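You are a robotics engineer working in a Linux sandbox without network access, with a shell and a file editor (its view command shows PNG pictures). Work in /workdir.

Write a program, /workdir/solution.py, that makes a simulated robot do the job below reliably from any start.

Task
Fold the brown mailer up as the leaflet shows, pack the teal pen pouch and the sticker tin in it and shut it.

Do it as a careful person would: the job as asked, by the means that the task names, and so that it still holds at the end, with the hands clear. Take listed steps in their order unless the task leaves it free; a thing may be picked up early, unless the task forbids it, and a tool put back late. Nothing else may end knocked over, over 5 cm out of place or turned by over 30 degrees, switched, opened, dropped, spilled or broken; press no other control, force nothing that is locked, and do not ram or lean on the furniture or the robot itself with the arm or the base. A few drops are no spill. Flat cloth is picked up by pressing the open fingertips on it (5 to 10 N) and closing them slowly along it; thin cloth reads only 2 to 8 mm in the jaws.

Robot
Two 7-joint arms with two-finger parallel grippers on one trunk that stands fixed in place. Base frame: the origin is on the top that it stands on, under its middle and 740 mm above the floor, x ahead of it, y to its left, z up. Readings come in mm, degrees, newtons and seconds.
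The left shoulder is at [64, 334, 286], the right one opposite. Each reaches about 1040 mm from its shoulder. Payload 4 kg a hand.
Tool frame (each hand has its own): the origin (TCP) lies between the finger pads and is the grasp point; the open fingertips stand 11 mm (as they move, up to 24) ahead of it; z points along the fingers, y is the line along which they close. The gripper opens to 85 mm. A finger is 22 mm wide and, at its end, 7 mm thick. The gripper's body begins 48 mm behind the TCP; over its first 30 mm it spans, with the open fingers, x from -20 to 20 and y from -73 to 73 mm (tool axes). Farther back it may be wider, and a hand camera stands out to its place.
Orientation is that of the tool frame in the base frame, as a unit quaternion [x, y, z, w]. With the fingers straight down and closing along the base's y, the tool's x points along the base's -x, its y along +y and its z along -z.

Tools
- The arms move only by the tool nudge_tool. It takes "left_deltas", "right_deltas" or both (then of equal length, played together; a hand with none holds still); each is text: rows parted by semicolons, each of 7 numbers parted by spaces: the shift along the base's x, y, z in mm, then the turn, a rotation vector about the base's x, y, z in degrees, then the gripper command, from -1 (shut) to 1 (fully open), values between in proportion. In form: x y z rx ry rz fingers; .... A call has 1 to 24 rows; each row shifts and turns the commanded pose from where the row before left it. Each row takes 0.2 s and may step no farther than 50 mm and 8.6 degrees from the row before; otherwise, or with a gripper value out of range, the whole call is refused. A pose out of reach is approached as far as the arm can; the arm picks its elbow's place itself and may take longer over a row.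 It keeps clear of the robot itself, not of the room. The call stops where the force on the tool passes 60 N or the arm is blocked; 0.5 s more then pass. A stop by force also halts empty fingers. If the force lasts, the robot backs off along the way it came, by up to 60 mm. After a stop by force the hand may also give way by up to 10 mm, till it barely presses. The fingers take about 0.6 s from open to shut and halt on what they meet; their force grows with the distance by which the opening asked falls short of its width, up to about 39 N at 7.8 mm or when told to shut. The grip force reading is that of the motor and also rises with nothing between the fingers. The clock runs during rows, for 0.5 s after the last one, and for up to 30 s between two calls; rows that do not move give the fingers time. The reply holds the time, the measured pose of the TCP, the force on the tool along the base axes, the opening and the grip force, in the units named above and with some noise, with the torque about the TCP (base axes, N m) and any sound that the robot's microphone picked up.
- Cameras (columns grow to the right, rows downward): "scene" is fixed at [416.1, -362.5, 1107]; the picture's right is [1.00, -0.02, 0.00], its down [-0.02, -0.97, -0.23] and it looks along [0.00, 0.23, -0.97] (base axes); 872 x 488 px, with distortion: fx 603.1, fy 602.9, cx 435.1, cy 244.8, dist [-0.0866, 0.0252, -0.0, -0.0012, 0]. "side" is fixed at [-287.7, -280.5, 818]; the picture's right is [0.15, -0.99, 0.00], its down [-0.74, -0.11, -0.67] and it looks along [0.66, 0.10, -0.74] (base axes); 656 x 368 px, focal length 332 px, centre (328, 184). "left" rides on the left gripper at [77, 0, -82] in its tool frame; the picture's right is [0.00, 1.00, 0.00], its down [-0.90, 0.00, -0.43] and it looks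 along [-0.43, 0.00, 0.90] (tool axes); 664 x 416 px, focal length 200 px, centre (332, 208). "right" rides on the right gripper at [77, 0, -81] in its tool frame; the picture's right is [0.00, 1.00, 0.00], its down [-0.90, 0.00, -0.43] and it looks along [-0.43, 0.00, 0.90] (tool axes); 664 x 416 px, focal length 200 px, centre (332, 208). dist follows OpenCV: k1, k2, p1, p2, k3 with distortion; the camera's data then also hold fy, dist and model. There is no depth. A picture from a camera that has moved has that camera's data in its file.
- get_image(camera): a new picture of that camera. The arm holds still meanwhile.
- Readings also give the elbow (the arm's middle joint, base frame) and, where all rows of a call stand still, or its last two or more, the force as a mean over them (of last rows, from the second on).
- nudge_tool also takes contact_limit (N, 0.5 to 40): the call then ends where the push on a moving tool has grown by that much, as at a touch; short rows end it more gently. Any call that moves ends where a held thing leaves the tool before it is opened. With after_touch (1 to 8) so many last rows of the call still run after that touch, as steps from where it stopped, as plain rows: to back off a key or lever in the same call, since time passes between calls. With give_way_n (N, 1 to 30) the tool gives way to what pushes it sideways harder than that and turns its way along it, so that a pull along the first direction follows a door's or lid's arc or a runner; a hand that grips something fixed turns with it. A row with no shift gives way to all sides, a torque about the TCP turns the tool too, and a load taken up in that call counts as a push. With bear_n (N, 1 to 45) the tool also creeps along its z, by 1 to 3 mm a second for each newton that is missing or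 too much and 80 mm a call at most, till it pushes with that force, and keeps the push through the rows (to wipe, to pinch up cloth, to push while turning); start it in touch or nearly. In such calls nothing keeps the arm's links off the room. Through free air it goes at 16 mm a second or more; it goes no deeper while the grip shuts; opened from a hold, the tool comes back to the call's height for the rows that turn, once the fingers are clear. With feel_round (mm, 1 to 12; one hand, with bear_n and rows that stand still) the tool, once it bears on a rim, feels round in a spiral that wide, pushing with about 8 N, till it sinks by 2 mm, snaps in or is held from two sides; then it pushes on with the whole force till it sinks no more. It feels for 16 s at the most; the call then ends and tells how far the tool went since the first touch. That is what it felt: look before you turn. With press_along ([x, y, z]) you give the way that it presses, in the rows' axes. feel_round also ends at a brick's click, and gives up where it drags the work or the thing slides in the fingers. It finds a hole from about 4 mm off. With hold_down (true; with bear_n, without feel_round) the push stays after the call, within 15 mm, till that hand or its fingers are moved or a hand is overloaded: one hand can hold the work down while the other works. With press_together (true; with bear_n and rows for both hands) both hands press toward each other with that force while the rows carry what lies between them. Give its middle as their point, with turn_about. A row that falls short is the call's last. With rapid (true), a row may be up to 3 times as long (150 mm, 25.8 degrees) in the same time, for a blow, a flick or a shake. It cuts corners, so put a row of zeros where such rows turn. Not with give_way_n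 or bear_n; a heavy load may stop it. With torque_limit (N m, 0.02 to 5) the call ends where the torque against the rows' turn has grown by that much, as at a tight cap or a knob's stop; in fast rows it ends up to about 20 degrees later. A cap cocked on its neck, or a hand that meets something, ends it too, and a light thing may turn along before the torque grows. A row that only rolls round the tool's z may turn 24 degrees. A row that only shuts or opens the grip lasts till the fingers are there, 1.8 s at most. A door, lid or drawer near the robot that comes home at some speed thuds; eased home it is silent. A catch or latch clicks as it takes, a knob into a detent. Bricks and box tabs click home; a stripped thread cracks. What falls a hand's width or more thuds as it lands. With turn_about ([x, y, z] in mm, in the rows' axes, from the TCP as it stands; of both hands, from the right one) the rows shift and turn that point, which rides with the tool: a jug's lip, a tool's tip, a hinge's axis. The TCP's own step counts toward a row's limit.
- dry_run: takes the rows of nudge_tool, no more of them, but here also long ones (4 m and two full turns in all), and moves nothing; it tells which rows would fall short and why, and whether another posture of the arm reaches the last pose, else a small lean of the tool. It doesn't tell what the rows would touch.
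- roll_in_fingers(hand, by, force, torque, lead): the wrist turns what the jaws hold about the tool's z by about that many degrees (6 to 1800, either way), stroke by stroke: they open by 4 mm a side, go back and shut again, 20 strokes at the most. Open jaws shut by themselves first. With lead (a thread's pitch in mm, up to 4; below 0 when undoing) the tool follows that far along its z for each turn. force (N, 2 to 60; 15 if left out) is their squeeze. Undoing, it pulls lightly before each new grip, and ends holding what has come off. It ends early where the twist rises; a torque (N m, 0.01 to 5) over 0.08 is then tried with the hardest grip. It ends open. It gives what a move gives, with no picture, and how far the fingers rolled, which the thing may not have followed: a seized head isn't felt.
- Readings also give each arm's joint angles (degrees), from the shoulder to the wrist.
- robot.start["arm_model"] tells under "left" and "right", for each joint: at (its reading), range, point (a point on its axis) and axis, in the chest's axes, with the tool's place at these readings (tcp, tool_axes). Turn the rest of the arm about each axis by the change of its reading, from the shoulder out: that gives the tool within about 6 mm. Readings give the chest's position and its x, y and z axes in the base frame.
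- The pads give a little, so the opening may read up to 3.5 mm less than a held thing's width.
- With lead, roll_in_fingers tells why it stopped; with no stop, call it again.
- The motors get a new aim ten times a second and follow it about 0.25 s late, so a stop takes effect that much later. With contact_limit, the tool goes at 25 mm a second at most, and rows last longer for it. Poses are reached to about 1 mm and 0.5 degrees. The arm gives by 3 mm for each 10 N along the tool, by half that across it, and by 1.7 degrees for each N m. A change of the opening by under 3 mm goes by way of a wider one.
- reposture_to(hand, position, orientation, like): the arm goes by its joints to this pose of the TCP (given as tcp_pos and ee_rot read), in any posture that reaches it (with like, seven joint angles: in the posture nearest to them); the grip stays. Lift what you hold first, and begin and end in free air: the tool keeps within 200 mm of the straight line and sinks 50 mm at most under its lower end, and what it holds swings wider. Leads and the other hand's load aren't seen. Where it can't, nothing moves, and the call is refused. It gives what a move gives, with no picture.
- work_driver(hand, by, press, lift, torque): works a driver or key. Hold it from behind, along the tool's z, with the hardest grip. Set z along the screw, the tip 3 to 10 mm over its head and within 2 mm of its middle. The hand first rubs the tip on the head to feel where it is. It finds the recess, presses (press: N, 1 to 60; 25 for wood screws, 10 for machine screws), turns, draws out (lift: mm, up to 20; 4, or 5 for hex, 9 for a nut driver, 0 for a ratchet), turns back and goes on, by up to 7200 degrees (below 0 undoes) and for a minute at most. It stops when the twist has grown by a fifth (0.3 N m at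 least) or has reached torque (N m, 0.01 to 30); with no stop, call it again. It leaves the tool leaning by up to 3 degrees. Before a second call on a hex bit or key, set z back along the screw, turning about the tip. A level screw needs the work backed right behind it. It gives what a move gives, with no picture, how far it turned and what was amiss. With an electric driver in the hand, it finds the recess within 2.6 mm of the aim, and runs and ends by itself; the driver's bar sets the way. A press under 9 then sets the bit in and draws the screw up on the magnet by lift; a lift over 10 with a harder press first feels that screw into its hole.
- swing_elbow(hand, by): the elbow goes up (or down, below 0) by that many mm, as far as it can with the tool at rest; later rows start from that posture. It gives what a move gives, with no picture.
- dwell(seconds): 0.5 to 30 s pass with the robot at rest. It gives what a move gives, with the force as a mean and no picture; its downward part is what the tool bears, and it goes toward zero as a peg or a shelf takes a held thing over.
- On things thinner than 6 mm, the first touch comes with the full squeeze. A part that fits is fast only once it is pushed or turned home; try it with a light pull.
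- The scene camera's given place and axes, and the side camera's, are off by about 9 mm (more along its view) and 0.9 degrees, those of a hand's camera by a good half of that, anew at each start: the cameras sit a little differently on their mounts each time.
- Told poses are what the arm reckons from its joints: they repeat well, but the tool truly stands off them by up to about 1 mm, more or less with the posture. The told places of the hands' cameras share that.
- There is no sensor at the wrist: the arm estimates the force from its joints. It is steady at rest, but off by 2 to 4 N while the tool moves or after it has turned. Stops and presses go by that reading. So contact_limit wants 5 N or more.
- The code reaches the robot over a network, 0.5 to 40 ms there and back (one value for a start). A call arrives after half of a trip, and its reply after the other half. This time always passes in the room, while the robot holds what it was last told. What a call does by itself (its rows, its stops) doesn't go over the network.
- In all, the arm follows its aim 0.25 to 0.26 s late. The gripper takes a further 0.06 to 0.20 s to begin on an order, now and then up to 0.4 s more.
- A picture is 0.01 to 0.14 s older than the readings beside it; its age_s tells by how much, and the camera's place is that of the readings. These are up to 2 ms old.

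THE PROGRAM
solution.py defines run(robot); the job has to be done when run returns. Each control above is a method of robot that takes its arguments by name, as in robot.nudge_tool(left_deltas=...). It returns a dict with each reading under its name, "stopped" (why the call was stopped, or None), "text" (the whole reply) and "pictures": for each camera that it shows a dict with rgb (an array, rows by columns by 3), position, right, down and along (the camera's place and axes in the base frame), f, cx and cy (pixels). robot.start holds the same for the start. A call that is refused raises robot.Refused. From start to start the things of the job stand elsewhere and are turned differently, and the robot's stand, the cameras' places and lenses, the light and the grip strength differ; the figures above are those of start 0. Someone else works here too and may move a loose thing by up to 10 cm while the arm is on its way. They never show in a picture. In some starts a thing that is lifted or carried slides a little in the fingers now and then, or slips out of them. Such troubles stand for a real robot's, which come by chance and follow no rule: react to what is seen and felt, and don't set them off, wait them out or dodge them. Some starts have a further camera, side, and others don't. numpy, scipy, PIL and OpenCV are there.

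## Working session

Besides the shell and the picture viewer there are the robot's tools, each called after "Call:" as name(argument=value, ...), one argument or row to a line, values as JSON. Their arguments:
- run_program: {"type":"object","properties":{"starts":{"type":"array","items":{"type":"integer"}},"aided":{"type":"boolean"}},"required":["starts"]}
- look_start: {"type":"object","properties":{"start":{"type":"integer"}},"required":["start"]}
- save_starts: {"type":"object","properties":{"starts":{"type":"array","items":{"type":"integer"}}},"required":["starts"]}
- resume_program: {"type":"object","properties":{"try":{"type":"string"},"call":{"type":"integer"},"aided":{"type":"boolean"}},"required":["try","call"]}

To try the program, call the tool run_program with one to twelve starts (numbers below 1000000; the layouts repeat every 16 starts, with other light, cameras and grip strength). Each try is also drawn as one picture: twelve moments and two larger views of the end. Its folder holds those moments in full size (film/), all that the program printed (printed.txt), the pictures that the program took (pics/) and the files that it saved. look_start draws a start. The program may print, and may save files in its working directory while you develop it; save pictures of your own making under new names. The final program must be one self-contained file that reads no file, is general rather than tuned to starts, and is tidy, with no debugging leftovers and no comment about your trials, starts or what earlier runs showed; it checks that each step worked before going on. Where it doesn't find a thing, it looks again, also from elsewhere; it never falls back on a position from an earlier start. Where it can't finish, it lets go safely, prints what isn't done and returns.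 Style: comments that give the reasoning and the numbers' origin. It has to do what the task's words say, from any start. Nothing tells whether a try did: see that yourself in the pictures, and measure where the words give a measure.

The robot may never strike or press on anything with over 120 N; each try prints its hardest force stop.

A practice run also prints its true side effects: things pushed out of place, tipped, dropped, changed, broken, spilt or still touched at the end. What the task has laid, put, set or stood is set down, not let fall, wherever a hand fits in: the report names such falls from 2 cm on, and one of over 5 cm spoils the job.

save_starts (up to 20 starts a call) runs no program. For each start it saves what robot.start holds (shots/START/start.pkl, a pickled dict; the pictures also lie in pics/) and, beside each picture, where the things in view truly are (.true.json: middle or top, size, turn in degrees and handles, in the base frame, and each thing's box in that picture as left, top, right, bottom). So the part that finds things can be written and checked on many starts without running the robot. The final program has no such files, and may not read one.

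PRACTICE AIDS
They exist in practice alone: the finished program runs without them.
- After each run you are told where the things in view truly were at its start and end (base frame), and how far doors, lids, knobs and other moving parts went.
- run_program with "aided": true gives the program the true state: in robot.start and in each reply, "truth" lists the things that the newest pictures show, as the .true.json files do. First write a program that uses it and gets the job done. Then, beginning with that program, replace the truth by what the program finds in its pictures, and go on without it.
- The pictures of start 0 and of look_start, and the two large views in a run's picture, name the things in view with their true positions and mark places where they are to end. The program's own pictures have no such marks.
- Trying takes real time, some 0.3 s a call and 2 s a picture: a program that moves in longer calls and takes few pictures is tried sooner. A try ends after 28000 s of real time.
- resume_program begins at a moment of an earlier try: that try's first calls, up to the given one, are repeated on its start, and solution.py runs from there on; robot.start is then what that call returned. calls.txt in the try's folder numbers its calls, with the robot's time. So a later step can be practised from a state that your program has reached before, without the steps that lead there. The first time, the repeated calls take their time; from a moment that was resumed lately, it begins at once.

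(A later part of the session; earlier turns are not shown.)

```bash
cd /workdir && cat src/50_plan.py src/60_stages.py | head -c 29900
```

```text
# ---------------------------------------------------------------------------- planning

def squeeze(margin, wanted):
    """The cost of a small margin: nothing at `wanted` or more, 1 when none is left."""
    return np.maximum(1 - margin / wanted, 0) ** 3


def least_gap(centres, radii, balls):
    """The least distance from the balls (..., n) to the balls (x, y, z, radius)."""
    gaps = norm(centres[..., None, :] - balls[:, :3]) - balls[:, 3]
    return (gaps.min(-1) - radii).min(-1)


def thinned(points):
    """The outermost point in each cell of a coarse grid."""
    points = points[np.argsort(-norm(points[:, :2]))]
    cells = np.c_[points[:, :2] // 25, np.digitize(points[:, 2], (4, 40))]
    return points[np.unique(cells, axis=0, return_index=True)[1]]


def arm_line(side, centres):
    """Points along the links of an arm whose hand has these ball centres."""
    wrist = centres[..., -1, :]
    elbow = upright_elbow(side, wrist)
    return np.concatenate([centres[..., -5:-1, :], np.linspace(wrist, elbow, 5, axis=-2),
                           np.linspace(elbow, SHOULDER[side], 6, axis=-2)], -2)


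def crossing(poses, places):
    """The cost of the two arms coming near each other, with their hands at {side: pose}."""
    left, right = (arm_line(side, placed(hand_shape(poses[side])[0], places)) for side in SIDES)
    distance = norm(left[:, :, None] - right[:, None])
    distance[:, :5, :5] = np.inf  # the hands' own gap doesn't depend on the place
    return squeeze(distance.min((1, 2)) - 105, 30)


def arm_balls(side, pose):
    """Balls that cover an arm with its hand at `pose` and its elbow up."""
    centres, radii = hand_shape(pose)
    links = arm_line(side, centres)[4:]
    return np.vstack([np.c_[centres, radii], np.c_[links, np.full(len(links), 55)]])


class Room:
    """What stays put: the table, the walls, the leaflet and the robot's trunk."""

    def __init__(self, views):
        self.edges = find_table(views)
        self.leaflet, _ = find_leaflet(views, self.on_table)

    def on_table(self, points):
        """How far inside the table's edges points are."""
        return np.min([limit - points[..., :2] @ outward for outward, limit, _ in self.edges], 0)

    def wall_gap(self, points):
        return np.min([limit + (0 if wall else 1000) - points[..., :2] @ outward
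                       for outward, limit, wall in self.edges], 0)

    def gap(self, points):
        """How far points are from anything that stays put, the table top apart."""
        near = local(points, self.leaflet)
        stand = norm(np.maximum(abs(near - LEAFLET_HALF * Z) - LEAFLET_HALF, 0))
        face = (LEAFLET_FRONT + LEAFLET_SLOPE * near[..., 2] - near[..., 1]) * 0.89
        z = points[..., 2]
        trunk = norm(points[..., :2]) - np.where(z < 200, 47, 25)
        columns = [norm(points[..., :2] - SHOULDER[side][:2]) - 47 for side in SIDES]
        robot = np.min([trunk, *columns], 0) + 1000 * (z < 4)  # flat card slides under its feet
        return np.min([self.wall_gap(points), np.maximum(stand, face) - 5, robot], 0)

    def strain(self, side, centres, radii):
        """How near an arm is to its limits or to the room (see `squeeze`), for hands given by
        their balls (..., n). The joints' limits are those of the arm model: the elbow keeps
        the wrist 243 from the shoulder, the wrist bends by 117 and rolls by 175. A straight
        wrist is avoided too, since the elbow swings out wide there."""
        wrist = centres[..., -1, :]
        fingers = unit(centres[..., -2, :] - wrist)
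        camera = unit(centres[..., 8, :] - centres[..., 9, :])
        elbow = upright_elbow(side, wrist)
        forearm = unit(wrist - elbow)
        along = (forearm * fingers).sum(-1)
        bend = atan2(norm(np.cross(forearm, fingers)), along)
        outward = forearm - along[..., None] * fingers
        roll = atan2(norm(np.cross(outward, camera)), (outward * camera).sum(-1))
        reach = norm(wrist - SHOULDER[side])
        links = np.linspace(SHOULDER[side][:2], wrist[..., :2], 10)  # as seen from above
        return (squeeze(reach - 245, 60) + squeeze(730 - reach, 50) + squeeze(117 - bend, 10)
                + squeeze(bend, 20) + squeeze(170 - roll, 30) + squeeze(norm(links).min(0) - 80, 30)
                + squeeze(norm(links - SHOULDER[-side][:2]).min(0) - 130, 120)
                + squeeze((self.gap(centres) - radii).min(-1), 30)
                + squeeze(self.wall_gap(elbow) - 70, 90))

    def strain_at(self, side, pose, places):
        """`strain` for a pose in the frame of a thing, for each of the thing's places."""
        centres, radii = hand_shape(pose)
        return self.strain(side, placed(centres, places), radii)

    def misfit(self, card, places):
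        """The cost of places for the box: `card` must be clear of the room, and the middle
        line of the floor, on which the hands press, well on the table."""
        middle = placed([(-90, 0, 0), (90, 0, 0)], places)
        return (squeeze(self.gap(placed(card, places)).min(-1), 20)
                + squeeze(self.on_table(middle).min(-1) - 20, 40))

    def slide_path(self, card, start, goal):
        """Places, about 8 mm apart, along which the box can slide from start to goal: straight,
        or by way of the best of many places in between."""
        scale = vec(1, 1, 3)  # a degree moves the blank's rim by about 3 mm
        goal = np.r_[goal[:2], start[2] + wrap(goal[2] - start[2])]
        offsets = np.arange(-160, 161, 40)
        vias = (start + goal) / 2 + grid(offsets, offsets, np.arange(-60, 61, 15))
        parts = np.linspace(0, 1, 11)[1:, None, None]
        ways = np.concatenate([start + parts * (vias - start), vias + parts * (goal - vias)])
        cost = (squeeze(self.gap(placed(card, ways)).min(-1), 15)
                + squeeze(self.on_table(placed([card.mean(0)], ways))[..., 0] - 20, 30)).sum(0)
        via = vias[np.argmin(cost + (norm((vias - start) * scale) + norm((goal - vias) * scale)) / 200)]
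        return np.array([start] + [a + part * (b - a) for a, b in ((start, via), (via, goal))
                                   for part in span(0, 1, 8 / (norm((b - a) * scale) + 1))])

    def route(self, side, start, goal, others, load=None):
        """Cost and poses of a way through free air from start to goal, clear of the balls `others`.
        Ways over several heights and with several detours are compared. A `load` (balls in
        the tool frame) is also kept low and over the table, in case it slips."""
        def swing(z):
            return rot(np.cross(-Z, z), atan2(norm(z[:2]), -z[2]))

        def yaw(pose):
            """Counted so that the camera never turns past its own shoulder, the last joint's stop."""
            heading = atan2(*(pose.drawn(HAND).p - SHOULDER[side])[1::-1])
            return heading + wrap(atan2(*(pose.R[:, 0] @ swing(pose.R[:, 2]))[1::-1]) - heading)

        first, last = yaw(start), yaw(goal)
        turning = abs(last - first) + 60 * norm(goal.R[:, 2] - start.R[:, 2])
        parts = span(0, 1, 1 / max(6, turning / 7.5, norm(goal.p - start.p) / 36))
        turns = [swing((1 - k) * start.R[:, 2] + k * goal.R[:, 2]) @ rot(Z, first + k * (last - first))
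                 @ tool_axes(-Z, X) for k in parts]
        opening = start.w if load is not None else min(start.w, goal.w)

        def line(pose, a, b):
            return [pose._replace(p=a + k * (b - a)) for k in span(0, 1, 36 / (norm(b - a) + 1))]

        def way(height, detour):
            a, b = (pose.raised(max(0, height - pose.p[2])).p for pose in (start, goal))
            across = [Pose(a + k * (b - a) + aside, R, opening)
                      for k, aside, R in zip(parts, detour, turns)]
            aside = detour[-1]
            return (line(start, start.p, a) + line(start, a, a + aside) + across
                    + line(goal, b + aside, b) + line(goal, b, goal.p))

        def length(poses):
            return norm(np.diff([pose.p for pose in [start] + poses], axis=0)).sum() / 400

        # Detours are bulges and side steps to six sides, and the swing around the arm's column.
        detours = [np.outer(shape, far * vec(cos(a), sin(a), 0)) for shape in (sin(180 * parts), parts ** 0)
                   for far, a in [(0, 0), *grid((70, 170), range(0, 360, 60))]]
        a, b = (complex(*(pose.p - SHOULDER[side])[:2]) for pose in (start, goal))
        for wider in (1, 1.3):
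            arc = a ** (1 - parts) * b ** parts * wider ** sin(180 * parts) - (a + parts * (b - a))
            detours.append(np.c_[arc.real, arc.imag, 0 * parts])
        best = np.inf, None
        for poses in sorted((way(height, detour) for height in (0, 90, 130, 180, 240, 300, 360)
                             for detour in detours), key=length):
            if length(poses) >= best[0]:
                break
            centres, radii = map(np.array, zip(*map(hand_shape, poses)))
            cost = self.strain(side, centres, radii) + 3 * squeeze(least_gap(centres, radii, others), 15)
            cost += squeeze(least_gap(arm_line(side, centres)[:, 5:], 45, others), 15)
            if load is not None:
                carried = np.array([pose.p + load[:, :3] @ pose.R.T for pose in poses])
                cost += squeeze(least_gap(carried, load[:, 3], others) + 10, 15)
                cost += squeeze((self.gap(carried) - load[:, 3]).min(1), 20)
                cost += np.minimum(squeeze(self.on_table(carried).min(1) - 20, 40), 1)
            best = min(best, (length(poses) + cost.sum(), poses), key=lambda found: found[0])
        return best


class Rehearsal:
    """Stands in for the Job while a stage is run dry, and notes the room that it takes."""

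    def __init__(self, stage, side, folds):
        self.folds, self.locked = dict(folds), set()
        self.hands, self.poses, self.pairs = {}, [], []
        self.card = thinned(box_edges(folds))
        stage.work(self, side)

    def move(self, paths, **_):
        for side, poses in paths.items():
            self.hands[side] = poses[-1]
            for pose in poses[::-1]:
                if not any(s == side and norm(hand_shape(pose)[0] - hand_shape(known)[0]).max() < 25
                           for s, known in self.poses):
                    self.poses.append((side, pose))

    def reach(self, poses, *_):
        self.move({side: [pose] for side, pose in poses.items()})
        self.wait()

    pinch = reach

    def press(self, side, pose, _):
        self.move({side: [pose]})

    def let_go(self, sides, distance=70):
        self.move({side: [self.hands[side].drawn(distance)] for side in sides})

    def wait(self, *_):
        self.pairs.append(dict(self.hands))

    pack = wait

    def listen(self):
        return 2

    def pinches(self, _):
        return True

    def overhangs(self, _):
        return False

    def measure(self, guesses=({},)):
        self.expect(guesses[0])

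    def expect(self, folds):
        before = dict(self.folds)
        for part in (0.1, 0.5, 1):
            self.folds.update({name: before[name] + part * (folds[name] - before[name]) for name in folds})
            self.card = thinned(np.vstack([self.card, box_edges(self.folds)]))

    def cost(self, room, places):
        """The stage's cost for each place of the box; facing the robot squarely is preferred."""
        if len(places) > 500:  # in parts, to save memory
            return np.concatenate([self.cost(room, part) for part in np.array_split(places, 2)])
        cost = room.misfit(self.card, places) + (wrap(places[:, 2] - 90) / 150) ** 2
        fit = cost < 3
        cost[fit] += np.max([room.strain_at(side, pose, places[fit]) for side, pose in self.poses]
                            + [crossing(pair, places[fit]) for pair in self.pairs], 0)
        return np.where(fit, cost, 1000)

    def footprint(self):
        """Balls for all that comes low enough to touch a thing lying on the table."""
        hands = [np.column_stack(hand_shape(pose)) for _, pose in self.poses]
        balls = np.vstack([np.c_[self.card, np.zeros(len(self.card))], *hands])
        return balls[balls[:, 2] - balls[:, 3] < 40]


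# ---------------------------------------------------------------------------- the stages
#
# A crease keeps about half of the angle that it was folded to, and some 12 degrees more if it
# is held there for half a minute.
# `s` is the side of the hand that leads; most stages can be done mirrored.

SET_TIME = 30


def outward(s):
    """The camera on the arm's own side, where it is out of the other hand's way."""
    return 90 * s - 90


def lookout(s):
    """From here a hand camera sees the open box."""
    return tip(s * 140, -10, 130, lean=5)


def lift_flap(job, s, panel, finger, length, ramp, angle, curl=0):
    """Lift the flat flap that ends in `panel` to `angle`. finger(out, z, ramp) is a pose counted
    from the flap's crease; a flap with more creases in it shortens by `curl` on the way.

    The side of the shut fingers pushes 6 mm into the flap's edge (10 N) and takes it up by
    friction, leaning back to make a ramp. While card and fingertip both start on the table, that
    hold is precarious. So a first pass only breaks the crease; it leaves the edge some 12 mm up,
    and the second pass gets well under it."""
    low = -5 if job.overhangs(finger(length, 0)) else -1  # beyond the table's edge, card droops

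    def sweep(last, under):
        job.move({s: [finger(length + 7, 12), finger(length + 7, low + 0.5)]})
        job.move({s: [finger(length - 6, low)]}, step=3)
        angles = span(0, last, 4)
        radii = length - 6 - (curl + under) * np.minimum(angles / 30, 1)
        job.move({s: [finger(r * cos(a), low + r * sin(a), min(ramp, 1.7 * a))
                      for a, r in zip(angles, radii)]})

    sweep(min(angle, 42), 0)
    job.move({s: [finger(length + 7, length / 2 + 10)]}, step=10)
    job.measure(guesses=[{}, {panel: 14}])
    sweep(angle, 5)


def fold_front_wall(job, s):
    def finger(out, z, ramp=0):
        return tip(s * 26, -WALL_V - out, z, lean=ramp, point=(-PAD, 0))  # beside the notch

    holder = tip(s * 26, 36, 3, cam=outward(-s), lean=-5)  # in line, so the blank doesn't spin
    job.reach({s: finger(WALL + 7, 90), -s: holder.raised(90)})
    job.press(-s, holder, 12)
    lift_flap(job, s, "front", finger, WALL, ramp=25, angle=60)
    job.move({s: [finger(11, 45, 25)]
              + [finger(50 * cos(a), HALF_CARD + 50 * sin(a), 25) for a in span(78, 153, 8)]}, step=8)
    job.wait(SET_TIME)
    job.move({s: [finger(-7, 55, 25), finger(33, 70, 25)]}, step=15)
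    job.move({s: [finger(WALL + 7, 100)], -s: [holder.raised(100)]})
    job.expect({"front": 88, ("front ear", 1): -7, ("front ear", -1): -7})


def fold_back_ear(job, s):
    """Fold a back ear right over while its wall still lies flat; it springs back upright."""
    def finger(out, z, ramp=0):
        return tip(s * (EAR_U + out), 82, z, cam=outward(s), lean=8, tilt=s * ramp, point=(-PAD, 0))

    holder = tip(-s * 70, 80, 4, cam=outward(-s), lean=10)
    job.reach({s: finger(58, 90), -s: holder.raised(90)})
    job.press(-s, holder, 10)
    lift_flap(job, s, ("back ear", s), finger, EAR_END - EAR_U, ramp=8, angle=60)
    job.move({s: [finger(*spot) for spot in ((0, 40), (-16, 38), (-34, 31), (-51, 22), (-56, 12.5))]},
             step=10)
    job.move({s: [finger(-56, 90)]})
    job.move({s: [finger(30, 100).jaws(85)], -s: [holder.raised(90)]})
    job.expect({("back ear", s): 86})


def fold_front_ears(job, _):
    """Pinch both front ears and turn them in together; their torques cancel."""
    def grip(s, angle):
        return tip(s * (EAR_U + 38 * cos(angle)), 38 * sin(angle) - WALL_V, 35,
                   cam=atan2(-sin(angle), -s * cos(angle)))

    start = {s: job.folds["front ear", s] for s in SIDES}
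    job.reach({s: grip(s, start[s]).jaws(60).raised(75) for s in SIDES})
    job.pinch({s: grip(s, start[s]) for s in SIDES}, 60)
    job.move({s: [grip(s, a) for a in np.linspace(start[s], 150, 22)] for s in SIDES})
    job.wait(SET_TIME)
    job.move({s: [grip(s, a) for a in span(150, 90, 7.5)] for s in SIDES})
    job.let_go(SIDES)
    job.expect({("front ear", s): 89 for s in SIDES})


def raise_back_wall(job, s):
    """Raise the back wall by both ears, in three strokes since a wrist can only lean so far.
    An ear may pivot in a weak grip, so the hands also bear down, with 8 N each: then the box
    cannot slide away. The wall would spring back, so hand s holds it until a side has locked it.
    It stops at 87 degrees: under 84 the ears prop the side up, over 90 the side hits a wing."""
    def grip(side, angle, lean, height, depth):
        return tip(side * EAR_U, WALL_V + height * cos(angle) - depth * sin(angle),
                   HALF_CARD + height * sin(angle) + depth * cos(angle), lean=lean)

    job.reach({side: grip(side, 0, 0, 17, 22).jaws(45).raised(100) for side in SIDES})
    job.pinch({side: grip(side, 0, 0, 17, 22) for side in SIDES}, 45)
    for angle, spot in ((0, (17, 22)), (29, (17, 24)), (58, (24, 27))):
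        for side in (-s, s) if angle else ():
            job.let_go([side], 5)
            job.pinch({side: grip(side, angle, 0, *spot)}, 27)
            job.move({side: [grip(side, angle, 0, *spot).raised(-3)]})
        job.move({side: [grip(side, angle + lean, lean, *spot).raised(-min(3, (angle + lean) / 10))
                         for lean in span(0, 29, 5)] for side in SIDES})
        job.expect({"back": angle + 29, "floor": 0})
    job.move({s: [grip(s, 87, 29, *spot).raised(-5)]})  # 15 N keep the floor down
    job.let_go([-s])
    job.move({-s: [tip(-s * 115, -15, 115, w=27)]})
    roll_side(job, -s)
    job.let_go([s])


def fold_other_side(job, s):
    holder = tip(-s * EAR_U, -5, 30, lean=8)
    job.reach({s: lookout(s), -s: holder.jaws(40).raised(70)})
    job.pinch({-s: holder}, 40)
    job.move({-s: [holder.raised(-4)]})
    roll_side(job, s)
    job.let_go([-s])


def side_states(s):
    """How a side flap can be: half rolled, lying, sprung out again after rolling, or rolled."""
    return [dict(zip(side_creases(s), angles))
            for angles in ((46, 50, 19), (0, 0, 10), (50, 50, 60), (90, 80, 100))]


def bend_side(job, s):
    """Bend a side flap over the ears with shut fingers; an open fingertip would fold under it."""
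    def finger(out, z, ramp=0):
        lean = np.clip(z / 8, 0, 10)  # upright on the table, clear of the lid higher up
        return tip(s * (SIDE_U + out), 7 - lean, z, cam=outward(s), lean=lean, tilt=s * ramp,
                   point=(-PAD, 0))

    job.reach({s: finger(139, 100)})
    lift_flap(job, s, ("inner", s), finger, SIDE_END - SIDE_U, ramp=15, angle=30, curl=12)
    job.move({s: [finger(*spot) for spot in ((72, 78, 22), (40, 97, 28), (0, 102, 25),
                                             (-28, 90, 18), (-44, 66, 8), (-48, 42, 0))]}, step=10)
    job.move({s: [finger(-48, 135), finger(70, 140).jaws(85)]}, step=25)
    job.measure(guesses=side_states(s))


def lock_side(job, s):
    """Take a bent side flap down inside the box and drive its tabs into the floor's slots."""
    def fork(z, w, tilt=0, out=0):
        """Open fingers, the outer one's tip at height z and `out` from the upright wall."""
        return tip(s * (100 + out), -5, z, lean=8, tilt=s * tilt, w=w, point=(0, -s * w / 2))

    def draw(*steps):
        """One call a step, since the fingers may lag behind the arm by half a second."""
        for z, w in steps:
            job.move({s: [fork(z, w)]})

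    # The outer finger stands the wall up while the inner one sweeps the flap over and down.
    job.move({s: [fork(125, 46, 15, 110), fork(48, 46, 20, 110)]})
    job.move({s: [fork(50, 46, 35, 58), fork(46, 46, 35)]}, step=10)
    job.move({s: [fork(40, 46, 17), fork(37, 46)]}, step=5.5, turn=3)
    job.listen()
    draw((31, 41), (24, 36), (17, 31))
    # The tabs stand 2 mm proud, so the flap has to rise as they pass over the floor. The fingers
    # rise with it; else their friction jams it.
    for _ in range(4):
        draw((11, 27), (12.5, 23), (14, 19), (15, 14))
        job.move({s: [fork(14, 10).jaws(0)]})
        if job.pinches(s):
            break
    drawn_up = job.pinches(s)
    job.move({s: [fork(12, 10).jaws(0), fork(12, 10).jaws(8)]})
    job.move({s: [fork(12, 36, out=13)]})
    job.move({s: [fork(78, 36, out=13)]})
    if drawn_up:
        job.press(s, tip(s * 93, -5, 66, lean=8), 14)  # the tabs snap in at a good 20 N
    job.move({s: [tip(s * 93, -5, 140, lean=8)]})
    if job.listen() >= 2:
        job.expect(dict.fromkeys(side_creases(s), 90))
        job.locked.add(s)
    else:
        job.measure(guesses=side_states(s))


def roll_side(job, s):
    for _ in range(6):
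        (bend_side if job.folds["outer", s] < 25 else lock_side)(job, s)
        if s in job.locked:
            return
    raise Trouble("the side's tabs do not click home")


def pack_pouch(job, _):
    job.reach({side: lookout(side) for side in SIDES})
    job.pack(POUCH, (90, -90))


def pack_tin(job, _):
    """The tin goes on the pouch, which leaves the way free for the wings and the tuck flap."""
    job.reach({side: lookout(side) for side in SIDES})
    job.pack(TIN, (0,))


def on_lid(slope, along, inside):
    """v and z of a point `along` the lid from its hinge and `inside` of its plane, when the lid
    has come down by `slope` from upright."""
    return 60 - along * sin(slope) - inside * cos(slope), 64.4 + along * cos(slope) - inside * sin(slope)


# How the lid can be after shutting it: shut, or sprung up again with its flap outside.
LID_STATES = [{"lid": 93, "tuck": 86}, {"lid": 64, "tuck": 50}]


def lid_slope(folds):
    return folds["back"] + folds["lid"] - 90


def crease_tuck(job, s):
    def grip(slope, angle):
        return tip(s * 35, *on_lid(slope, LID + 24 * cos(angle), 24 * sin(angle)), cam=outward(s),
                   lean=slope + angle)

    holder = tip(-s * EAR_U, -20, 30, lean=15)
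    job.reach({s: grip(-4, 0).jaws(70).drawn(66), -s: holder.jaws(40).raised(65)})
    job.pinch({-s: holder}, 40)
    job.move({-s: [holder.raised(-4)]})
    job.pinch({s: grip(-4, 0)}, 70)
    # The lid is tipped back meanwhile, which saves the wrist 17 degrees of lean.
    job.move({s: [grip(-4 - 0.2 * a, a) for a in span(0, 85, 5)]
              + [grip(13 - 0.4 * a, a) for a in span(85, 45, 5)]})
    job.let_go([s])
    job.let_go([-s])
    job.expect({"tuck": 39})


def fold_wings(job, s):
    """Turn both wings in and lower the lid by them until they are inside the box. Then one
    hand takes over and holds the lid low until it stays half shut and traps the wings."""
    def grip(side, angle, slope):
        out = vec(side * cos(angle), -sin(angle), 0)
        R = rot(X, slope) @ tool_axes(-cos(10) * Z - sin(10) * out, out)
        spot = vec(side * (WING_U + 36 * cos(angle)), *on_lid(slope, 72, 36 * sin(angle)))
        return Pose(spot, R, 0).drawn(tip_length(0))

    def finger(slope, above=HALF_CARD):
        return tip(s * 30, *on_lid(slope, 75, -above), cam=outward(s), lean=8, point=(0, -s * 7))

    job.reach({side: grip(side, 10, -2).jaws(70).drawn(60) for side in SIDES})
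    job.pinch({side: grip(side, 10, -2) for side in SIDES}, 70)
    job.move({side: [grip(side, a, -2) for a in span(10, 98, 5)]
              + [grip(side, min(98, 103 - slope / 4), slope) for slope in span(-2, 48, 5)]
              for side in SIDES})
    job.let_go([s], 38)
    job.move({s: [tip(s * 150, -70, 190, lean=20), tip(s * 120, 10, 190, cam=outward(s), lean=8),
                  tip(s * 30, 5, 190, cam=outward(s), lean=8), finger(48, 12)]})
    job.move({s: [finger(49)]}, step=3)
    job.let_go([-s], 38)
    job.move({-s: [tip(-s * 130, -140, 130, lean=40)]})
    job.move({s: [finger(slope) for slope in span(49, 72, 4)]}, step=3)
    job.wait(SET_TIME)
    job.move({s: [finger(slope) for slope in span(72, 36, 6)] + [finger(36).raised(50)]})
    job.expect({"lid": 59, "back": 86, "tuck": 30, ("wing", 1): 88, ("wing", -1): 88})


def shut_lid(job, s):
    """One finger curls the tuck flap in behind the front wall, then the other one of the same
    hand presses the lid down. The second hand stands behind the box as a stop."""
    def curl(slope, angle, radius=33, lean=25):
        spot = on_lid(slope, LID + radius * cos(angle), radius * sin(angle))
        return tip(s * 10, *spot, cam=outward(s), lean=lean, w=42, point=(0, s * 21))

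    def push(slope, lean, w):
        return tip(s * 10, *on_lid(slope, 78, -HALF_CARD), cam=outward(s), lean=lean, w=w,
                   point=(0, -s * w / 2))

    def stop(v, z):
        return tip(-s * 15, v, z, cam=90, w=80)

    slope = lid_slope(job.folds)
    job.reach({s: curl(slope - 15, 18, 42), -s: stop(85, 170)})
    job.move({-s: [stop(85, 40)]})
    job.move({-s: [stop(73.5, 40)]}, step=4)
    # The flap's edge passes over the front wall only while the lid slopes by less than 60 degrees,
    # and comes down behind it only if it is curled by more than 104. Some 10 are lost to give.
    if slope > 60:  # a finger's pad lifts the lid by the flap's edge, and the wings keep it up
        tuck = job.folds["tuck"]
        way = [(slope, -10, 85), (slope, tuck, 75), (slope, tuck, 52), (48, tuck, 52), (48, tuck, 78),
               (40, -10, 80)]
        job.move({s: [curl(*spot, lean=45).drawn(-18) for spot in way] + [curl(38, 18, 42)]}, step=8)
        slope = 52
    job.move({s: [curl(np.interp(a, (40, 90), (slope, 51)), a, np.interp(a, (40, 90), (42, 33)))
                  for a in span(20, 124, 5)]})
    job.move({s: [curl(51 + k, 124, lean=25 + k) for k in span(0, 15, 3)]})
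    job.move({s: [push(69 + k, 40 - 5 * k, 42 + 3.3 * k) for k in range(8)]})
    job.move({s: [push(83, 5, 65), push(91, 5, 65)]}, step=3)
    job.move({s: [push(91, 5, 65).raised(90)], -s: [stop(90, 40)]})
    job.move({-s: [stop(90, 150)]})
    job.reach({side: lookout(side) for side in SIDES}, LID_STATES)


def stands(least):
    """The check that a stage's creases have kept at least this angle."""
    return lambda job, stage: all(job.folds[name] >= least for name in stage.creases)


# `sides` are the hands that may lead; `creases` are measured afresh after the stage.
Stage = namedtuple("Stage", "name work sides creases done")
STAGES = [
    Stage("fold the front wall", fold_front_wall, SIDES, ("front",), stands(80)),
    *(Stage(f"fold the {ARM[s]} back ear", fold_back_ear, (s,), (("back ear", s),), stands(70))
      for s in SIDES),
    Stage("fold the front ears", fold_front_ears, (1,), (("front ear", 1), ("front ear", -1)), stands(70)),
    Stage("raise the back wall", raise_back_wall, SIDES, ("back",), lambda job, _: job.locked),
    *(Stage(f"fold the {ARM[s]} side", fold_other_side, (s,), (), lambda job, stage: stage.sides[0] in job.locked)
      for s in SIDES),
    Stage("pack the pen pouch", pack_pouch, (1,), (), lambda job, _: POUCH in job.packed),
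    Stage("pack the sticker tin", pack_tin, (1,), (), lambda job, _: TIN in job.packed),
    Stage("crease the tuck flap", crease_tuck, SIDES, ("back", "tuck"), stands(25)),
    Stage("fold the wings in", fold_wings, SIDES, ("lid",), stands(48)),
    Stage("shut the lid", shut_lid, SIDES, ("lid",), lambda job, _: lid_slope(job.folds) > 80),
]
```

```bash
cd /workdir && cat src/50_plan.py src/60_stages.py | tail -c +29901
```

```text
(no output)
```

```bash
cd /workdir && cat src/70_job.py | head -c 29900
```

```text
# ---------------------------------------------------------------------------- the job

# Places where the box may be worked: in reach of both arms, with its lid towards the robot.
PLACES = grid(np.arange(180, 561, 12), np.arange(-300, 301, 20), np.arange(40, 141, 10))
SLIDE_COST = 0.25  # what moving the box counts against a strained arm (see `squeeze`)
TRIES = 5
SURE, FAINT = 0.35, 0.22  # scores of `locate`; look-alikes in the room stay below about 0.2
OVERVIEWS = [{side: tip(x, side * y, 380, cam=0) for side in SIDES} for x, y in ((380, 260), (420, 90))]


def apart(a, b):
    """How far two places are from each other; a degree moves a box's corner by about 2 mm."""
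    return norm((a - b)[..., :2]) + 2 * abs(wrap((a - b)[..., 2]))


def box_holds(folds):
    """Ways to take hold of the box to slide it, each {side: (pose before, pose holding)}."""
    if folds["front"] > 70:
        grips = [tip(u, -WALL_V, 35, cam=cam, tilt=tilt)
                 for u in (-30, 30) for cam in (0, 180) for tilt in (-20, 0, 20)]
        return [{side: (grip.jaws(34), grip)} for side in SIDES for grip in grips]

    def clamp(spot, out, facing, lean):
        """Shut fingers that press 2.5 mm (5 N) into the edge at `spot`, leaning along it."""
        R = rot(out, lean) @ tool_axes(-Z, facing * out)
        return tuple(Pose(spot + (PAD + gap) * out + (abs(lean) / 20 - 1) * Z, R, 0).drawn(tip_length(0))
                     for gap in (7, -2.5))

    # The flat blank offers nothing to pinch, so two hands clamp it between opposite edges.
    edges = [(vec(u, v, 0), vec(-u, v, 0)) for u, v in ((EAR_END, -80), (EAR_END, 80), (SIDE_END, 0))]
    edges += [(vec(s * u, back, 0), vec(s * u, front, 0))
              for s in SIDES for u, back, front in ((45, 286, -RIM_V), (195, 52.7, -52.7))]
    lying = box_edges(folds)[:, 2] < 4
    edges = [pair for pair in edges if all(lying[norm(EDGE_POINT - spot).argmin()] for spot in pair)]
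    return [{side: clamp(a, unit(a - b), facing_a, lean_a), -side: clamp(b, unit(b - a), facing_b, lean_b)}
            for a, b in edges for side in SIDES
            for facing_a, facing_b, lean_a, lean_b in grid(SIDES, SIDES, (-20, 0, 20), (-20, 0, 20))
            if norm(a - b) > 200 or facing_a == facing_b == 1]  # no camera fits between near hands


def grasps(thing, shifts, leans):
    """Grasps across a thing, in its own frame. The fingers cover its upper half."""
    return [tip(0, shift, thing.height / 2 + 2 * abs(sin(lean)), lean=lean, w=thing.width).jaws(0)
            for shift, lean in grid(shifts, leans)]


Transfer = namedtuple("Transfer", "cost side grasp source target")


class Job:
    """Knows where everything is and lends the stages its hands and eyes."""

    def __init__(self, robot):
        self.robot, self.arms = robot, Arms(robot)
        self.mounts, self.colours = Mounts(), {}
        self.room = self.place = None
        self.folds, self.locked = dict(FLAT), set()
        self.things, self.packed = {}, []
        self.todo = list(STAGES)
        self.rehearsals, self.costs = {}, {}

    # ------------------------------------------------------------------------ looking

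    def robot_balls(self):
        return np.vstack([TRUNK, *map(self.arms.balls, SIDES)])

    def views_of(self, pictures, robot_balls):
        views = [View(camera, pictures[camera], robot_balls, self.colours.get(camera))
                 for camera in CAMERAS]
        self.colours = {view.camera: view.table_colour for view in views}
        self.mounts.apply(views)
        return views

    def look(self):
        pictures = {camera: self.robot.get_image(camera=camera)["pictures"][camera] for camera in CAMERAS}
        return self.views_of(pictures, self.robot_balls())

    def survey(self):
        """Look over the table from high up; the start's pictures fill in what the arms hide."""
        at_start = self.robot_balls()
        self.arms.unfold(OVERVIEWS[0])
        views = self.look() + self.views_of(self.robot.start["pictures"], at_start)
        if self.take_stock(views) < SURE:
            self.arms.move({side: [pose] for side, pose in OVERVIEWS[1].items()})
            if self.take_stock(views + self.look()) < FAINT:
                raise Trouble("the mailer, the pouch and the tin are not all to be seen")

    def take_stock(self, views):
        """Find everything. Returns the worst score."""
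        self.mounts = Mounts()
        self.mounts.apply(views)
        place, worst = find_blank(views)
        self.mounts.aim_scene(views, place)
        self.place, _ = fit_box(views, place, FLAT, (), self.mounts, (8, 6, 4, 3, 2, 1.4, 1, 1))
        self.room = Room(views)
        self.arms.wall_gap = self.room.wall_gap
        for thing in (POUCH, TIN):
            self.things[thing], score = thing.find(views, self.free_table)
            worst = min(worst, score)
        return worst

    def free_table(self, points):
        return (self.room.on_table(points) > 0) & (self.room.gap(points + 10 * Z) > 35)

    def measure(self, unsure=(), guesses=({},), reach=120):
        """Update the box's place and creases from new pictures; the best of `guesses` counts.
        It takes less to confirm a place than to believe in a new one."""
        place, folds, share = track_box(
            self.look(), self.place, [{**self.folds, **guess} for guess in guesses],
            crease_limits(self.locked), unsure, reach, self.mounts)
        if share < (0.33 if apart(place, self.place) < 10 else 0.43):
            raise Trouble("the box does not look as it should")
        self.place, self.folds = place, folds

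    def ground(self, place):
        """The height at which a thing lies at this place: on the table, or in the box."""
        inside = (abs(local(place, self.place)[:2]) < (EAR_U, WALL_V)).all()
        return inside * (2 * HALF_CARD + sum(thing.height for thing in self.packed))

    def spot(self, thing):
        """Look for a thing near where it should be. Returns whether it is seen."""
        views, place = self.look(), self.things[thing]
        for reach in (130, 40):  # twice, since it may lie at another height than was thought
            place, score = thing.find(views, self.free_table, place[:2], reach, self.ground(place))
        if score > 0.3:
            self.things[thing] = place
        return score > 0.3

    def search(self, thing):
        """Look for a thing all over the table, from high up."""
        views = []
        for overview in OVERVIEWS:
            self.go(overview)
            views += self.look()
        place, score = thing.find(views, self.free_table)
        if score < FAINT:
            raise Trouble(f"the {thing.name} is nowhere to be seen")
        self.things[thing] = place

    # ------------------------------------------------------------------------ getting about

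    def clutter(self, but=None):
        """Balls that cover the box and the things on the table."""
        edges = placed(box_edges(self.folds)[::2], self.place)
        balls = [np.c_[edges, np.full(len(edges), 4)]]
        for thing, place in self.things.items():
            if thing is not but:
                balls.append(np.c_[placed(thing.balls()[:, :3], place), thing.balls()[:, 3]])
        return np.vstack(balls)

    def travel(self, side, goal, held=None, grasp=None):
        """Take a hand through free air to a pose in the base frame."""
        def go_to(pose):
            _, way = self.room.route(side, self.arms.aim[side], pose, others, load)
            self.arms.move({side: way})

        self.arms.sync(side)
        others, load = np.vstack([self.clutter(held), self.arms.balls(-side)]), None
        if held:
            load = np.c_[(held.balls()[:, :3] - grasp.p) @ grasp.R, held.balls()[:, 3]]
        elif self.arms.twisted(side):
            spot = self.roomy_spot(side, 390, self.arms.balls(-side), 200)
            go_to(spot)
            self.arms.untwist(side, spot)
        go_to(goal)
        self.arms.place_elbow(side)

    def roomy_spot(self, side, height, balls, wanted):
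        """An easy pose near by, at which an arm is `wanted` clear of these balls if it can be."""
        def cost(pose):
            (centres, radii), arm = hand_shape(pose), arm_balls(side, pose)
            return (self.room.strain(side, centres, radii)
                    + 3 * squeeze(least_gap(arm[:, :3], arm[:, 3], balls), wanted)
                    + norm(centres - hand_shape(self.arms.aim[side])[0]).max() / 1000)

        return min((tip(*SHOULDER[side][:2] + far * vec(cos(a), sin(a)), height, cam=a, w=40)
                    for far, a in grid((340, 420), side * np.arange(-45, 121, 15))), key=cost)

    def make_way(self, side, poses, wanted):
        """Move an arm aside unless it is `wanted` clear of the other one at all these poses."""
        needed, arm = np.vstack([arm_balls(-side, pose) for pose in poses]), self.arms.balls(side)
        if least_gap(arm[:, :3], arm[:, 3], needed) < wanted:
            self.travel(side, self.roomy_spot(side, 260, needed, 60))

    def go(self, goals):
        """Take one or both hands to poses in the base frame, the one with the easier way first."""
        def effort(side):
            others = np.vstack([self.clutter(), self.arms.balls(-side)])
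            return self.room.route(side, self.arms.aim[side], goals[side], others)[0]

        order = list(goals)
        if len(order) == 2:
            cost, first = min((effort(side), side) for side in SIDES)
            order = first, -first
            self.make_way(-first, [goals[first]], 5 if cost < 10 else np.inf)  # free ways cost 1 to 5
        for side in order:
            self.travel(side, goals[side])

    # ------------------------------------------------------------------------ for the stages

    def reach(self, poses, guesses=({},)):
        self.go({side: pose.at(self.place) for side, pose in poses.items()})
        self.confirm(guesses)

    def confirm(self, guesses=({},)):
        """Look at the box again, since it may have been moved while the hands were under way."""
        before = self.place
        self.measure(guesses=guesses)
        if apart(self.place, before) > 20:
            raise Trouble("the box is not where it was")

    def move(self, paths, step=40, turn=8):
        self.arms.move({side: [pose.at(self.place) for pose in poses] for side, poses in paths.items()},
                       step, turn)

    def press(self, side, pose, depth):
        """Come down on `pose` and aim `depth` below it; the arm presses with about 3 N a mm."""
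        height = max(12, self.arms.aim[side].p[2] - pose.p[2])
        self.move({side: [pose.raised(height), pose.raised(12)]})
        self.move({side: [pose.raised(-depth)]}, step=4)

    def pinch(self, poses, opening):
        self.move({side: [pose.jaws(opening)] for side, pose in poses.items()})
        self.move({side: [pose.jaws(0)] for side, pose in poses.items()})
        if not all(map(self.pinches, poses)):
            raise Trouble("the fingers missed the card")

    def pinches(self, side):
        """Whether the fingers are shut on card: one layer reads 3 mm, a rolled side 10."""
        return 1.2 < self.arms.read(side, "width") < 13

    def let_go(self, sides, distance=70):
        self.arms.sync(*sides)
        opened = {side: self.arms.aim[side].jaws(min(85, self.arms.pose(side).w + 24)) for side in sides}
        self.arms.move({side: [pose] for side, pose in opened.items()})
        self.arms.move({side: [pose.drawn(distance)] for side, pose in opened.items()})

    def wait(self, seconds):
        self.arms.wait(seconds)

    def listen(self):
        """The number of clicks heard since the last time."""
        clicks, self.arms.clicks = self.arms.clicks, 0
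        return clicks

    def overhangs(self, pose):
        return self.room.on_table(pose.at(self.place).p) < -30

    def expect(self, folds):
        self.folds.update(folds)

    # ------------------------------------------------------------------------ pouch and tin

    def best_transfer(self, thing, start, options, targets, penalty=0):
        """The easiest way to take a thing to one of the targets by one of the grasps `options`."""
        sources = start + grid([0], [0], np.arange(0, 360, thing.symmetry))
        clutter = self.clutter(thing)
        clutter = clutter[clutter[:, 2] > 5]
        found = []
        for grasp in options:
            centres, radii = hand_shape(grasp.jaws(thing.width + 20))
            crowding = squeeze(least_gap(placed(centres, sources), radii, clutter), 15) if len(clutter) else 0
            awkward = (1 + grasp.R[2, 2]) + abs(grasp.p[1]) / 200
            for side in SIDES:
                across = max(0, -side * sources[0, 1]) / 1500
                take = self.room.strain(side, placed(centres, sources), radii) + crowding + across
                put = self.room.strain_at(side, grasp.raised(self.ground(targets[0])), targets) + penalty
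                found.append(Transfer(take.min() + put.min() + awkward, side, grasp,
                                      sources[take.argmin()], targets[put.argmin()]))
        return min(found, key=lambda transfer: transfer.cost)

    def pick(self, thing, side, grasp, source):
        opened = grasp.jaws(thing.width + 20)
        self.travel(side, opened.raised(70).at(source))
        seen = self.spot(thing)
        place = thing.turned_like(self.things[thing], source)
        if not seen or apart(place, source) > 25:
            raise Trouble("it is not where it was")
        self.arms.move({side: [opened.raised(70).at(place), opened.at(place)]}, step=20)
        if self.arms.pose(side).p[2] > grasp.p[2] + 3.5:
            raise Trouble("a finger came down on it")
        self.arms.move({side: [grasp.at(place)]})
        self.arms.move({side: [grasp.raised(15).at(place)]}, step=8)
        if abs(self.arms.read(side, "width") - thing.width) > 5:
            raise Trouble("it does not sit well in the fingers")

    def put(self, thing, side, grasp, target):
        """Over the box the hand keeps to the front, away from the lid, until it is nearly in.
        It opens 4 mm short of the bare floor: any deeper, its knuckles wedge between the walls."""
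        boxed = self.ground(target) > 0
        low = max(self.ground(target), 7.5) if boxed else 0
        aside = boxed * 25 * rot(Z, self.place[2])[:, 1]
        self.things[thing] = target
        self.travel(side, grasp.raised(85 if boxed else 15).at(target - aside), thing, grasp)
        if not self.arms.holds(side):
            print(f"{thing.name}: it slipped out of the fingers")
            self.let_go([side])
            return
        down = [grasp.raised(low - 0.5).at(target)]
        if boxed:
            self.confirm()
            down[:0] = grasp.raised(66).at(target - 0.6 * aside), grasp.raised(40).at(target)
        self.arms.move({side: down}, step=8)
        opened = grasp.jaws(thing.width + 5)
        self.arms.move({side: [opened.raised(low).at(target)]})
        self.arms.move({side: [opened.raised(70).at(target), opened.raised(90).at(target - aside)]},
                       step=15)

    def transfer(self, thing, how):
        """One attempt to move a thing; a look afterwards tells where it really is."""
        _, side, grasp, source, target = how
        above = [grasp.jaws(70).raised(70).at(place) for place in np.linspace(source, target, 5)]
        self.make_way(-side, above + [grasp.at(source), grasp.at(target)], 25)
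        try:
            self.pick(thing, side, grasp, source)
            self.put(thing, side, grasp, target)
        except Trouble as trouble:
            print(f"{thing.name}: {trouble}")
            if self.arms.holds(side):
                self.put(thing, side, grasp, source)
            else:
                self.let_go([side])
        if not self.spot(thing):
            self.search(thing)

    def best_parking(self, thing, keep_clear):
        """Like `best_transfer`, to a handy spot on the table that is clear of these balls."""
        spots = grid(np.arange(150, 700, 35), np.arange(-750, 751, 35), np.arange(0, 360, 30))
        spots = spots[self.room.on_table(spots) > 50]
        others = np.vstack([keep_clear, self.clutter(thing)])
        centres, radius = placed(thing.balls()[:, :3], spots), thing.width / 2
        gap = np.min([(norm(centres[..., :2] - ball[:2]) - ball[3]).min(-1) for ball in others], 0)
        handy = np.min([self.room.strain_at(side, tip(0, 0, 8, cam=cam, w=70), spots)
                        for side in SIDES for cam in (90, -90)], 0)
        penalty = (3 * squeeze(gap - radius - 10, 30) + squeeze(self.room.gap(centres).min(-1) - radius, 40)
                   + squeeze(self.room.on_table(centres).min(-1) - radius, 40) + 2 * handy
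                   + norm((spots - self.things[thing])[:, :2]) / 1000)
        best = np.argsort(penalty)[:600]
        room = (thing.length - thing.width) * 0.42
        options = grasps(thing, np.unique([-room, 0, room]), range(-45, 31, 15))
        return self.best_transfer(thing, self.things[thing], options, spots[best], penalty[best])

    def drag(self, thing, target):
        """Draw a thing that has fallen into the box to its place under the fingertips, since
        there is no room to grip it beside a wall."""
        top, spread = self.ground(target) + thing.height, 0.6 * (thing.length - thing.width)
        touches = [tip(0, 0, top, cam=0, tilt=tilt, w=spread) for tilt in (-20, 0, 20)]
        _, side, touch, source, _ = self.best_transfer(thing, self.things[thing], touches, target[None])
        target = thing.turned_like(target, source)
        self.make_way(-side, [touch.at(source), touch.at(target)], 25)
        self.travel(side, touch.raised(70).at(source))
        self.arms.move({side: [touch.raised(-3).at(source)]}, step=5)
        self.arms.move({side: [touch.raised(-3).at(target)]}, step=3, turn=3)
        self.arms.move({side: [touch.raised(10).at(target), touch.jaws(70).raised(80).at(target)]})
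        self.spot(thing)

    def pack(self, thing, turns):
        """Set a thing down in the middle of the box, by way of a handier spot if that helps. It
        lies well if it leaves 10 mm along the walls for the wings and the tuck flap."""
        options = grasps(thing, [0], thing.leans)
        for _ in range(2 * TRIES):
            start = self.things[thing]
            rim = local(placed(thing.outline(0, 0), start), self.place)
            if (abs(rim[:, :2]) < (78, 45)).all():
                break
            targets = vec(*placed([2 * Y], self.place)[0, :2], self.place[2]) + grid([0], [0], turns)
            if self.ground(start):
                self.drag(thing, targets[0])
            else:
                how = self.best_transfer(thing, start, options, targets)
                if how.cost > 0.7:
                    first = self.best_parking(thing, np.zeros((0, 4)))
                    if self.best_transfer(thing, first.target, options, targets).cost < how.cost - 0.3:
                        how = first
                self.transfer(thing, how)
            self.measure()
        if self.ground(self.things[thing]):
            self.packed.append(thing)
            del self.things[thing]

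    # ------------------------------------------------------------------------ the box's place

    def rehearse(self):
        """Run each stage dry, from the creases that are folded whichever hand has led before."""
        folds = FLAT
        for stage in STAGES:
            for side in stage.sides:
                self.rehearsals[stage, side] = Rehearsal(stage, side, folds)
                self.costs[stage, side] = self.rehearsals[stage, side].cost(self.room, PLACES)
            folds = {name: min(self.rehearsals[stage, side].folds[name] for side in stage.sides)
                     for name in NAMES}

    def plan(self):
        """The leading hand and the place for each stage still to do, with the least strain and
        the least sliding in all. The box's present place is the last candidate."""
        costs = [np.array([np.r_[self.costs[stage, side],
                                 self.rehearsals[stage, side].cost(self.room, self.place[None])]
                           for side in stage.sides]) for stage in self.todo]
        # Only places that are among the best for some run of stages are worth comparing.
        sums = np.cumsum([0 * costs[0][0]] + [cost.min(0) for cost in costs], 0)
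        worthy = np.unique([np.r_[np.argsort(sums[last] - sums[first])[:30], len(PLACES)]
                            for last in range(len(sums)) for first in range(last)])
        places = np.vstack([PLACES, self.place])[worthy]
        distance = apart(places[:, None], places)
        choices, ahead = [], 0
        for stage, cost in zip(self.todo[::-1], costs[::-1]):
            slide = 1e6 if stage is STAGES[-1] else SLIDE_COST  # a half shut box offers no hold
            per_mm = 1 / 800 if stage is STAGES[0] else 1 / 2000  # and the flat blank a poor one
            total = slide * (distance > 0) + per_mm * distance + cost[:, worthy].min(0) + ahead
            choices.insert(0, total.argmin(1))
            ahead = total.min(1)
        plan, here = [], -1
        for stage, cost, choice in zip(self.todo, costs, choices):
            here = choice[here]
            plan.append((stage, stage.sides[cost[:, worthy[here]].argmin()], places[here]))
        return plan

    def best_hold(self, path):
        """The hold that takes the box farthest along a path with the least strain, and how far.
        Holds beside or behind the trunk are avoided: the way there is narrow."""
        found, progress = [], np.linspace(0, 1, len(path))
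        for hold in box_holds(self.folds):
            holding = {side: pose for side, (_, pose) in hold.items()}
            cost = sum(np.max([self.room.strain_at(side, pose.raised(z), path) for z in (0, 80)], 0)
                       + squeeze(placed([pose.p], path)[:, 0, 0], 200)
                       for side, pose in holding.items())
            if len(hold) == 2:
                cost += crossing(holding, path)
            worth = progress + 0.3 * (progress == 1) - np.maximum.accumulate(cost)
            worth[progress < 0.3] = -np.inf
            found.append((worth.max(), hold, path[:worth.argmax() + 1]))
        return max(found, key=lambda option: option[0])[1:]

    def slide(self, goal):
        """Slide the box to a place, taking a new hold whenever the last one runs out of room."""
        for _ in range(6):
            if apart(self.place, goal) < 8:
                return
            card = thinned(box_edges(self.folds))
            hold, path = self.best_hold(self.room.slide_path(card, self.place, goal))
            ready, holding = ({side: poses[k] for side, poses in hold.items()} for k in (0, 1))
            for idle in set(SIDES) - set(hold):
                self.make_way(idle, [ready[-idle].at(place) for place in (path[0], *path[::-3])], 25)
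            self.reach({side: pose.raised(70) for side, pose in ready.items()})
            self.move({side: [pose.raised(70), pose.raised(10), pose] for side, pose in ready.items()})
            self.move({side: [pose] for side, pose in holding.items()}, step=3)
            self.arms.move({side: [pose.at(place) for place in path[1:]]
                            for side, pose in holding.items()})
            self.place = path[-1]
            self.move({side: [pose] for side, pose in ready.items()}, step=5)
            self.move({side: [pose.raised(90)] for side, pose in ready.items()})
            self.measure()
        raise Trouble("the box does not slide to its place")

    def prepare(self):
        """Clear the room that the work will take and slide the box to the next stage's place.
        Returns the hand that leads in that stage."""
        plan = self.plan()
        _, side, goal = plan[0]
        if self.folds["floor"] > 8:  # tipped up, the box offers no hold
            goal = self.place
        card = thinned(box_edges(self.folds))
        swept = [np.c_[placed(card, place), np.full(len(card), 30)]
                 for place in self.room.slide_path(card, self.place, goal)[1::3] if apart(self.place, goal) >= 8]
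        for stage, lead, place in plan:
            balls = self.rehearsals[stage, lead].footprint()
            swept.append(np.c_[placed(balls[:, :3], place), balls[:, 3]])
        swept = np.unique(np.round(np.vstack(swept) / (8, 8, 1000, 8)) * 8, axis=0)
        for _ in range(2 * TRIES):
            in_way = [thing for thing, place in self.things.items()
                      if least_gap(placed(thing.balls()[:, :3], place), thing.width / 2, swept) < 8]
            if not in_way:
                self.slide(goal)
                return side
            self.transfer(in_way[0], self.best_parking(in_way[0], swept))
        raise Trouble("there is no room for the work")

    def recover(self, stage, overview):
        """Let go, step back and see what state the box is in and where the things are."""
        self.let_go(SIDES)
        self.go(overview)
        tips = (0, 20, 42) if stage.work is raise_back_wall and not self.locked else ()
        guesses = [{}] + [{"floor": angle, "back": angle} for angle in tips]
        if stage.work in (raise_back_wall, fold_other_side):
            guesses += [{**guess, **state} for guess in guesses
                        for side in set(SIDES) - self.locked for state in side_states(side)]
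        self.measure(stage.creases, guesses, 160)
        views = self.look()
        for thing in self.things:
            place, score = thing.find(views, self.free_table)
            if score > SURE:
                self.things[thing] = place

    def perform(self, stage):
        shaken = False
        for attempt in range(TRIES):
            try:
                if shaken:
                    self.recover(stage, OVERVIEWS[1 - attempt % 2])
                    shaken = False
                if not stage.done(self, stage):
                    stage.work(self, self.prepare())
                    self.measure(stage.creases)
                if stage.done(self, stage):
                    return
            except (Trouble, self.robot.Refused) as trouble:
                print(f"{stage.name}: {trouble}")
                shaken = True
        raise Trouble(f"could not {stage.name}")

    def work(self):
        self.survey()
        self.rehearse()
        while self.todo:
            self.perform(self.todo[0])
            self.todo.pop(0)


def run(robot):
    job = Job(robot)
    try:
        job.work()
    except (Trouble, robot.Refused) as trouble:
        print(f"Stopped: {trouble}. Not done: {', '.join(stage.name for stage in job.todo)}.")
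        with suppress(Trouble, robot.Refused):
            job.let_go(SIDES)
```

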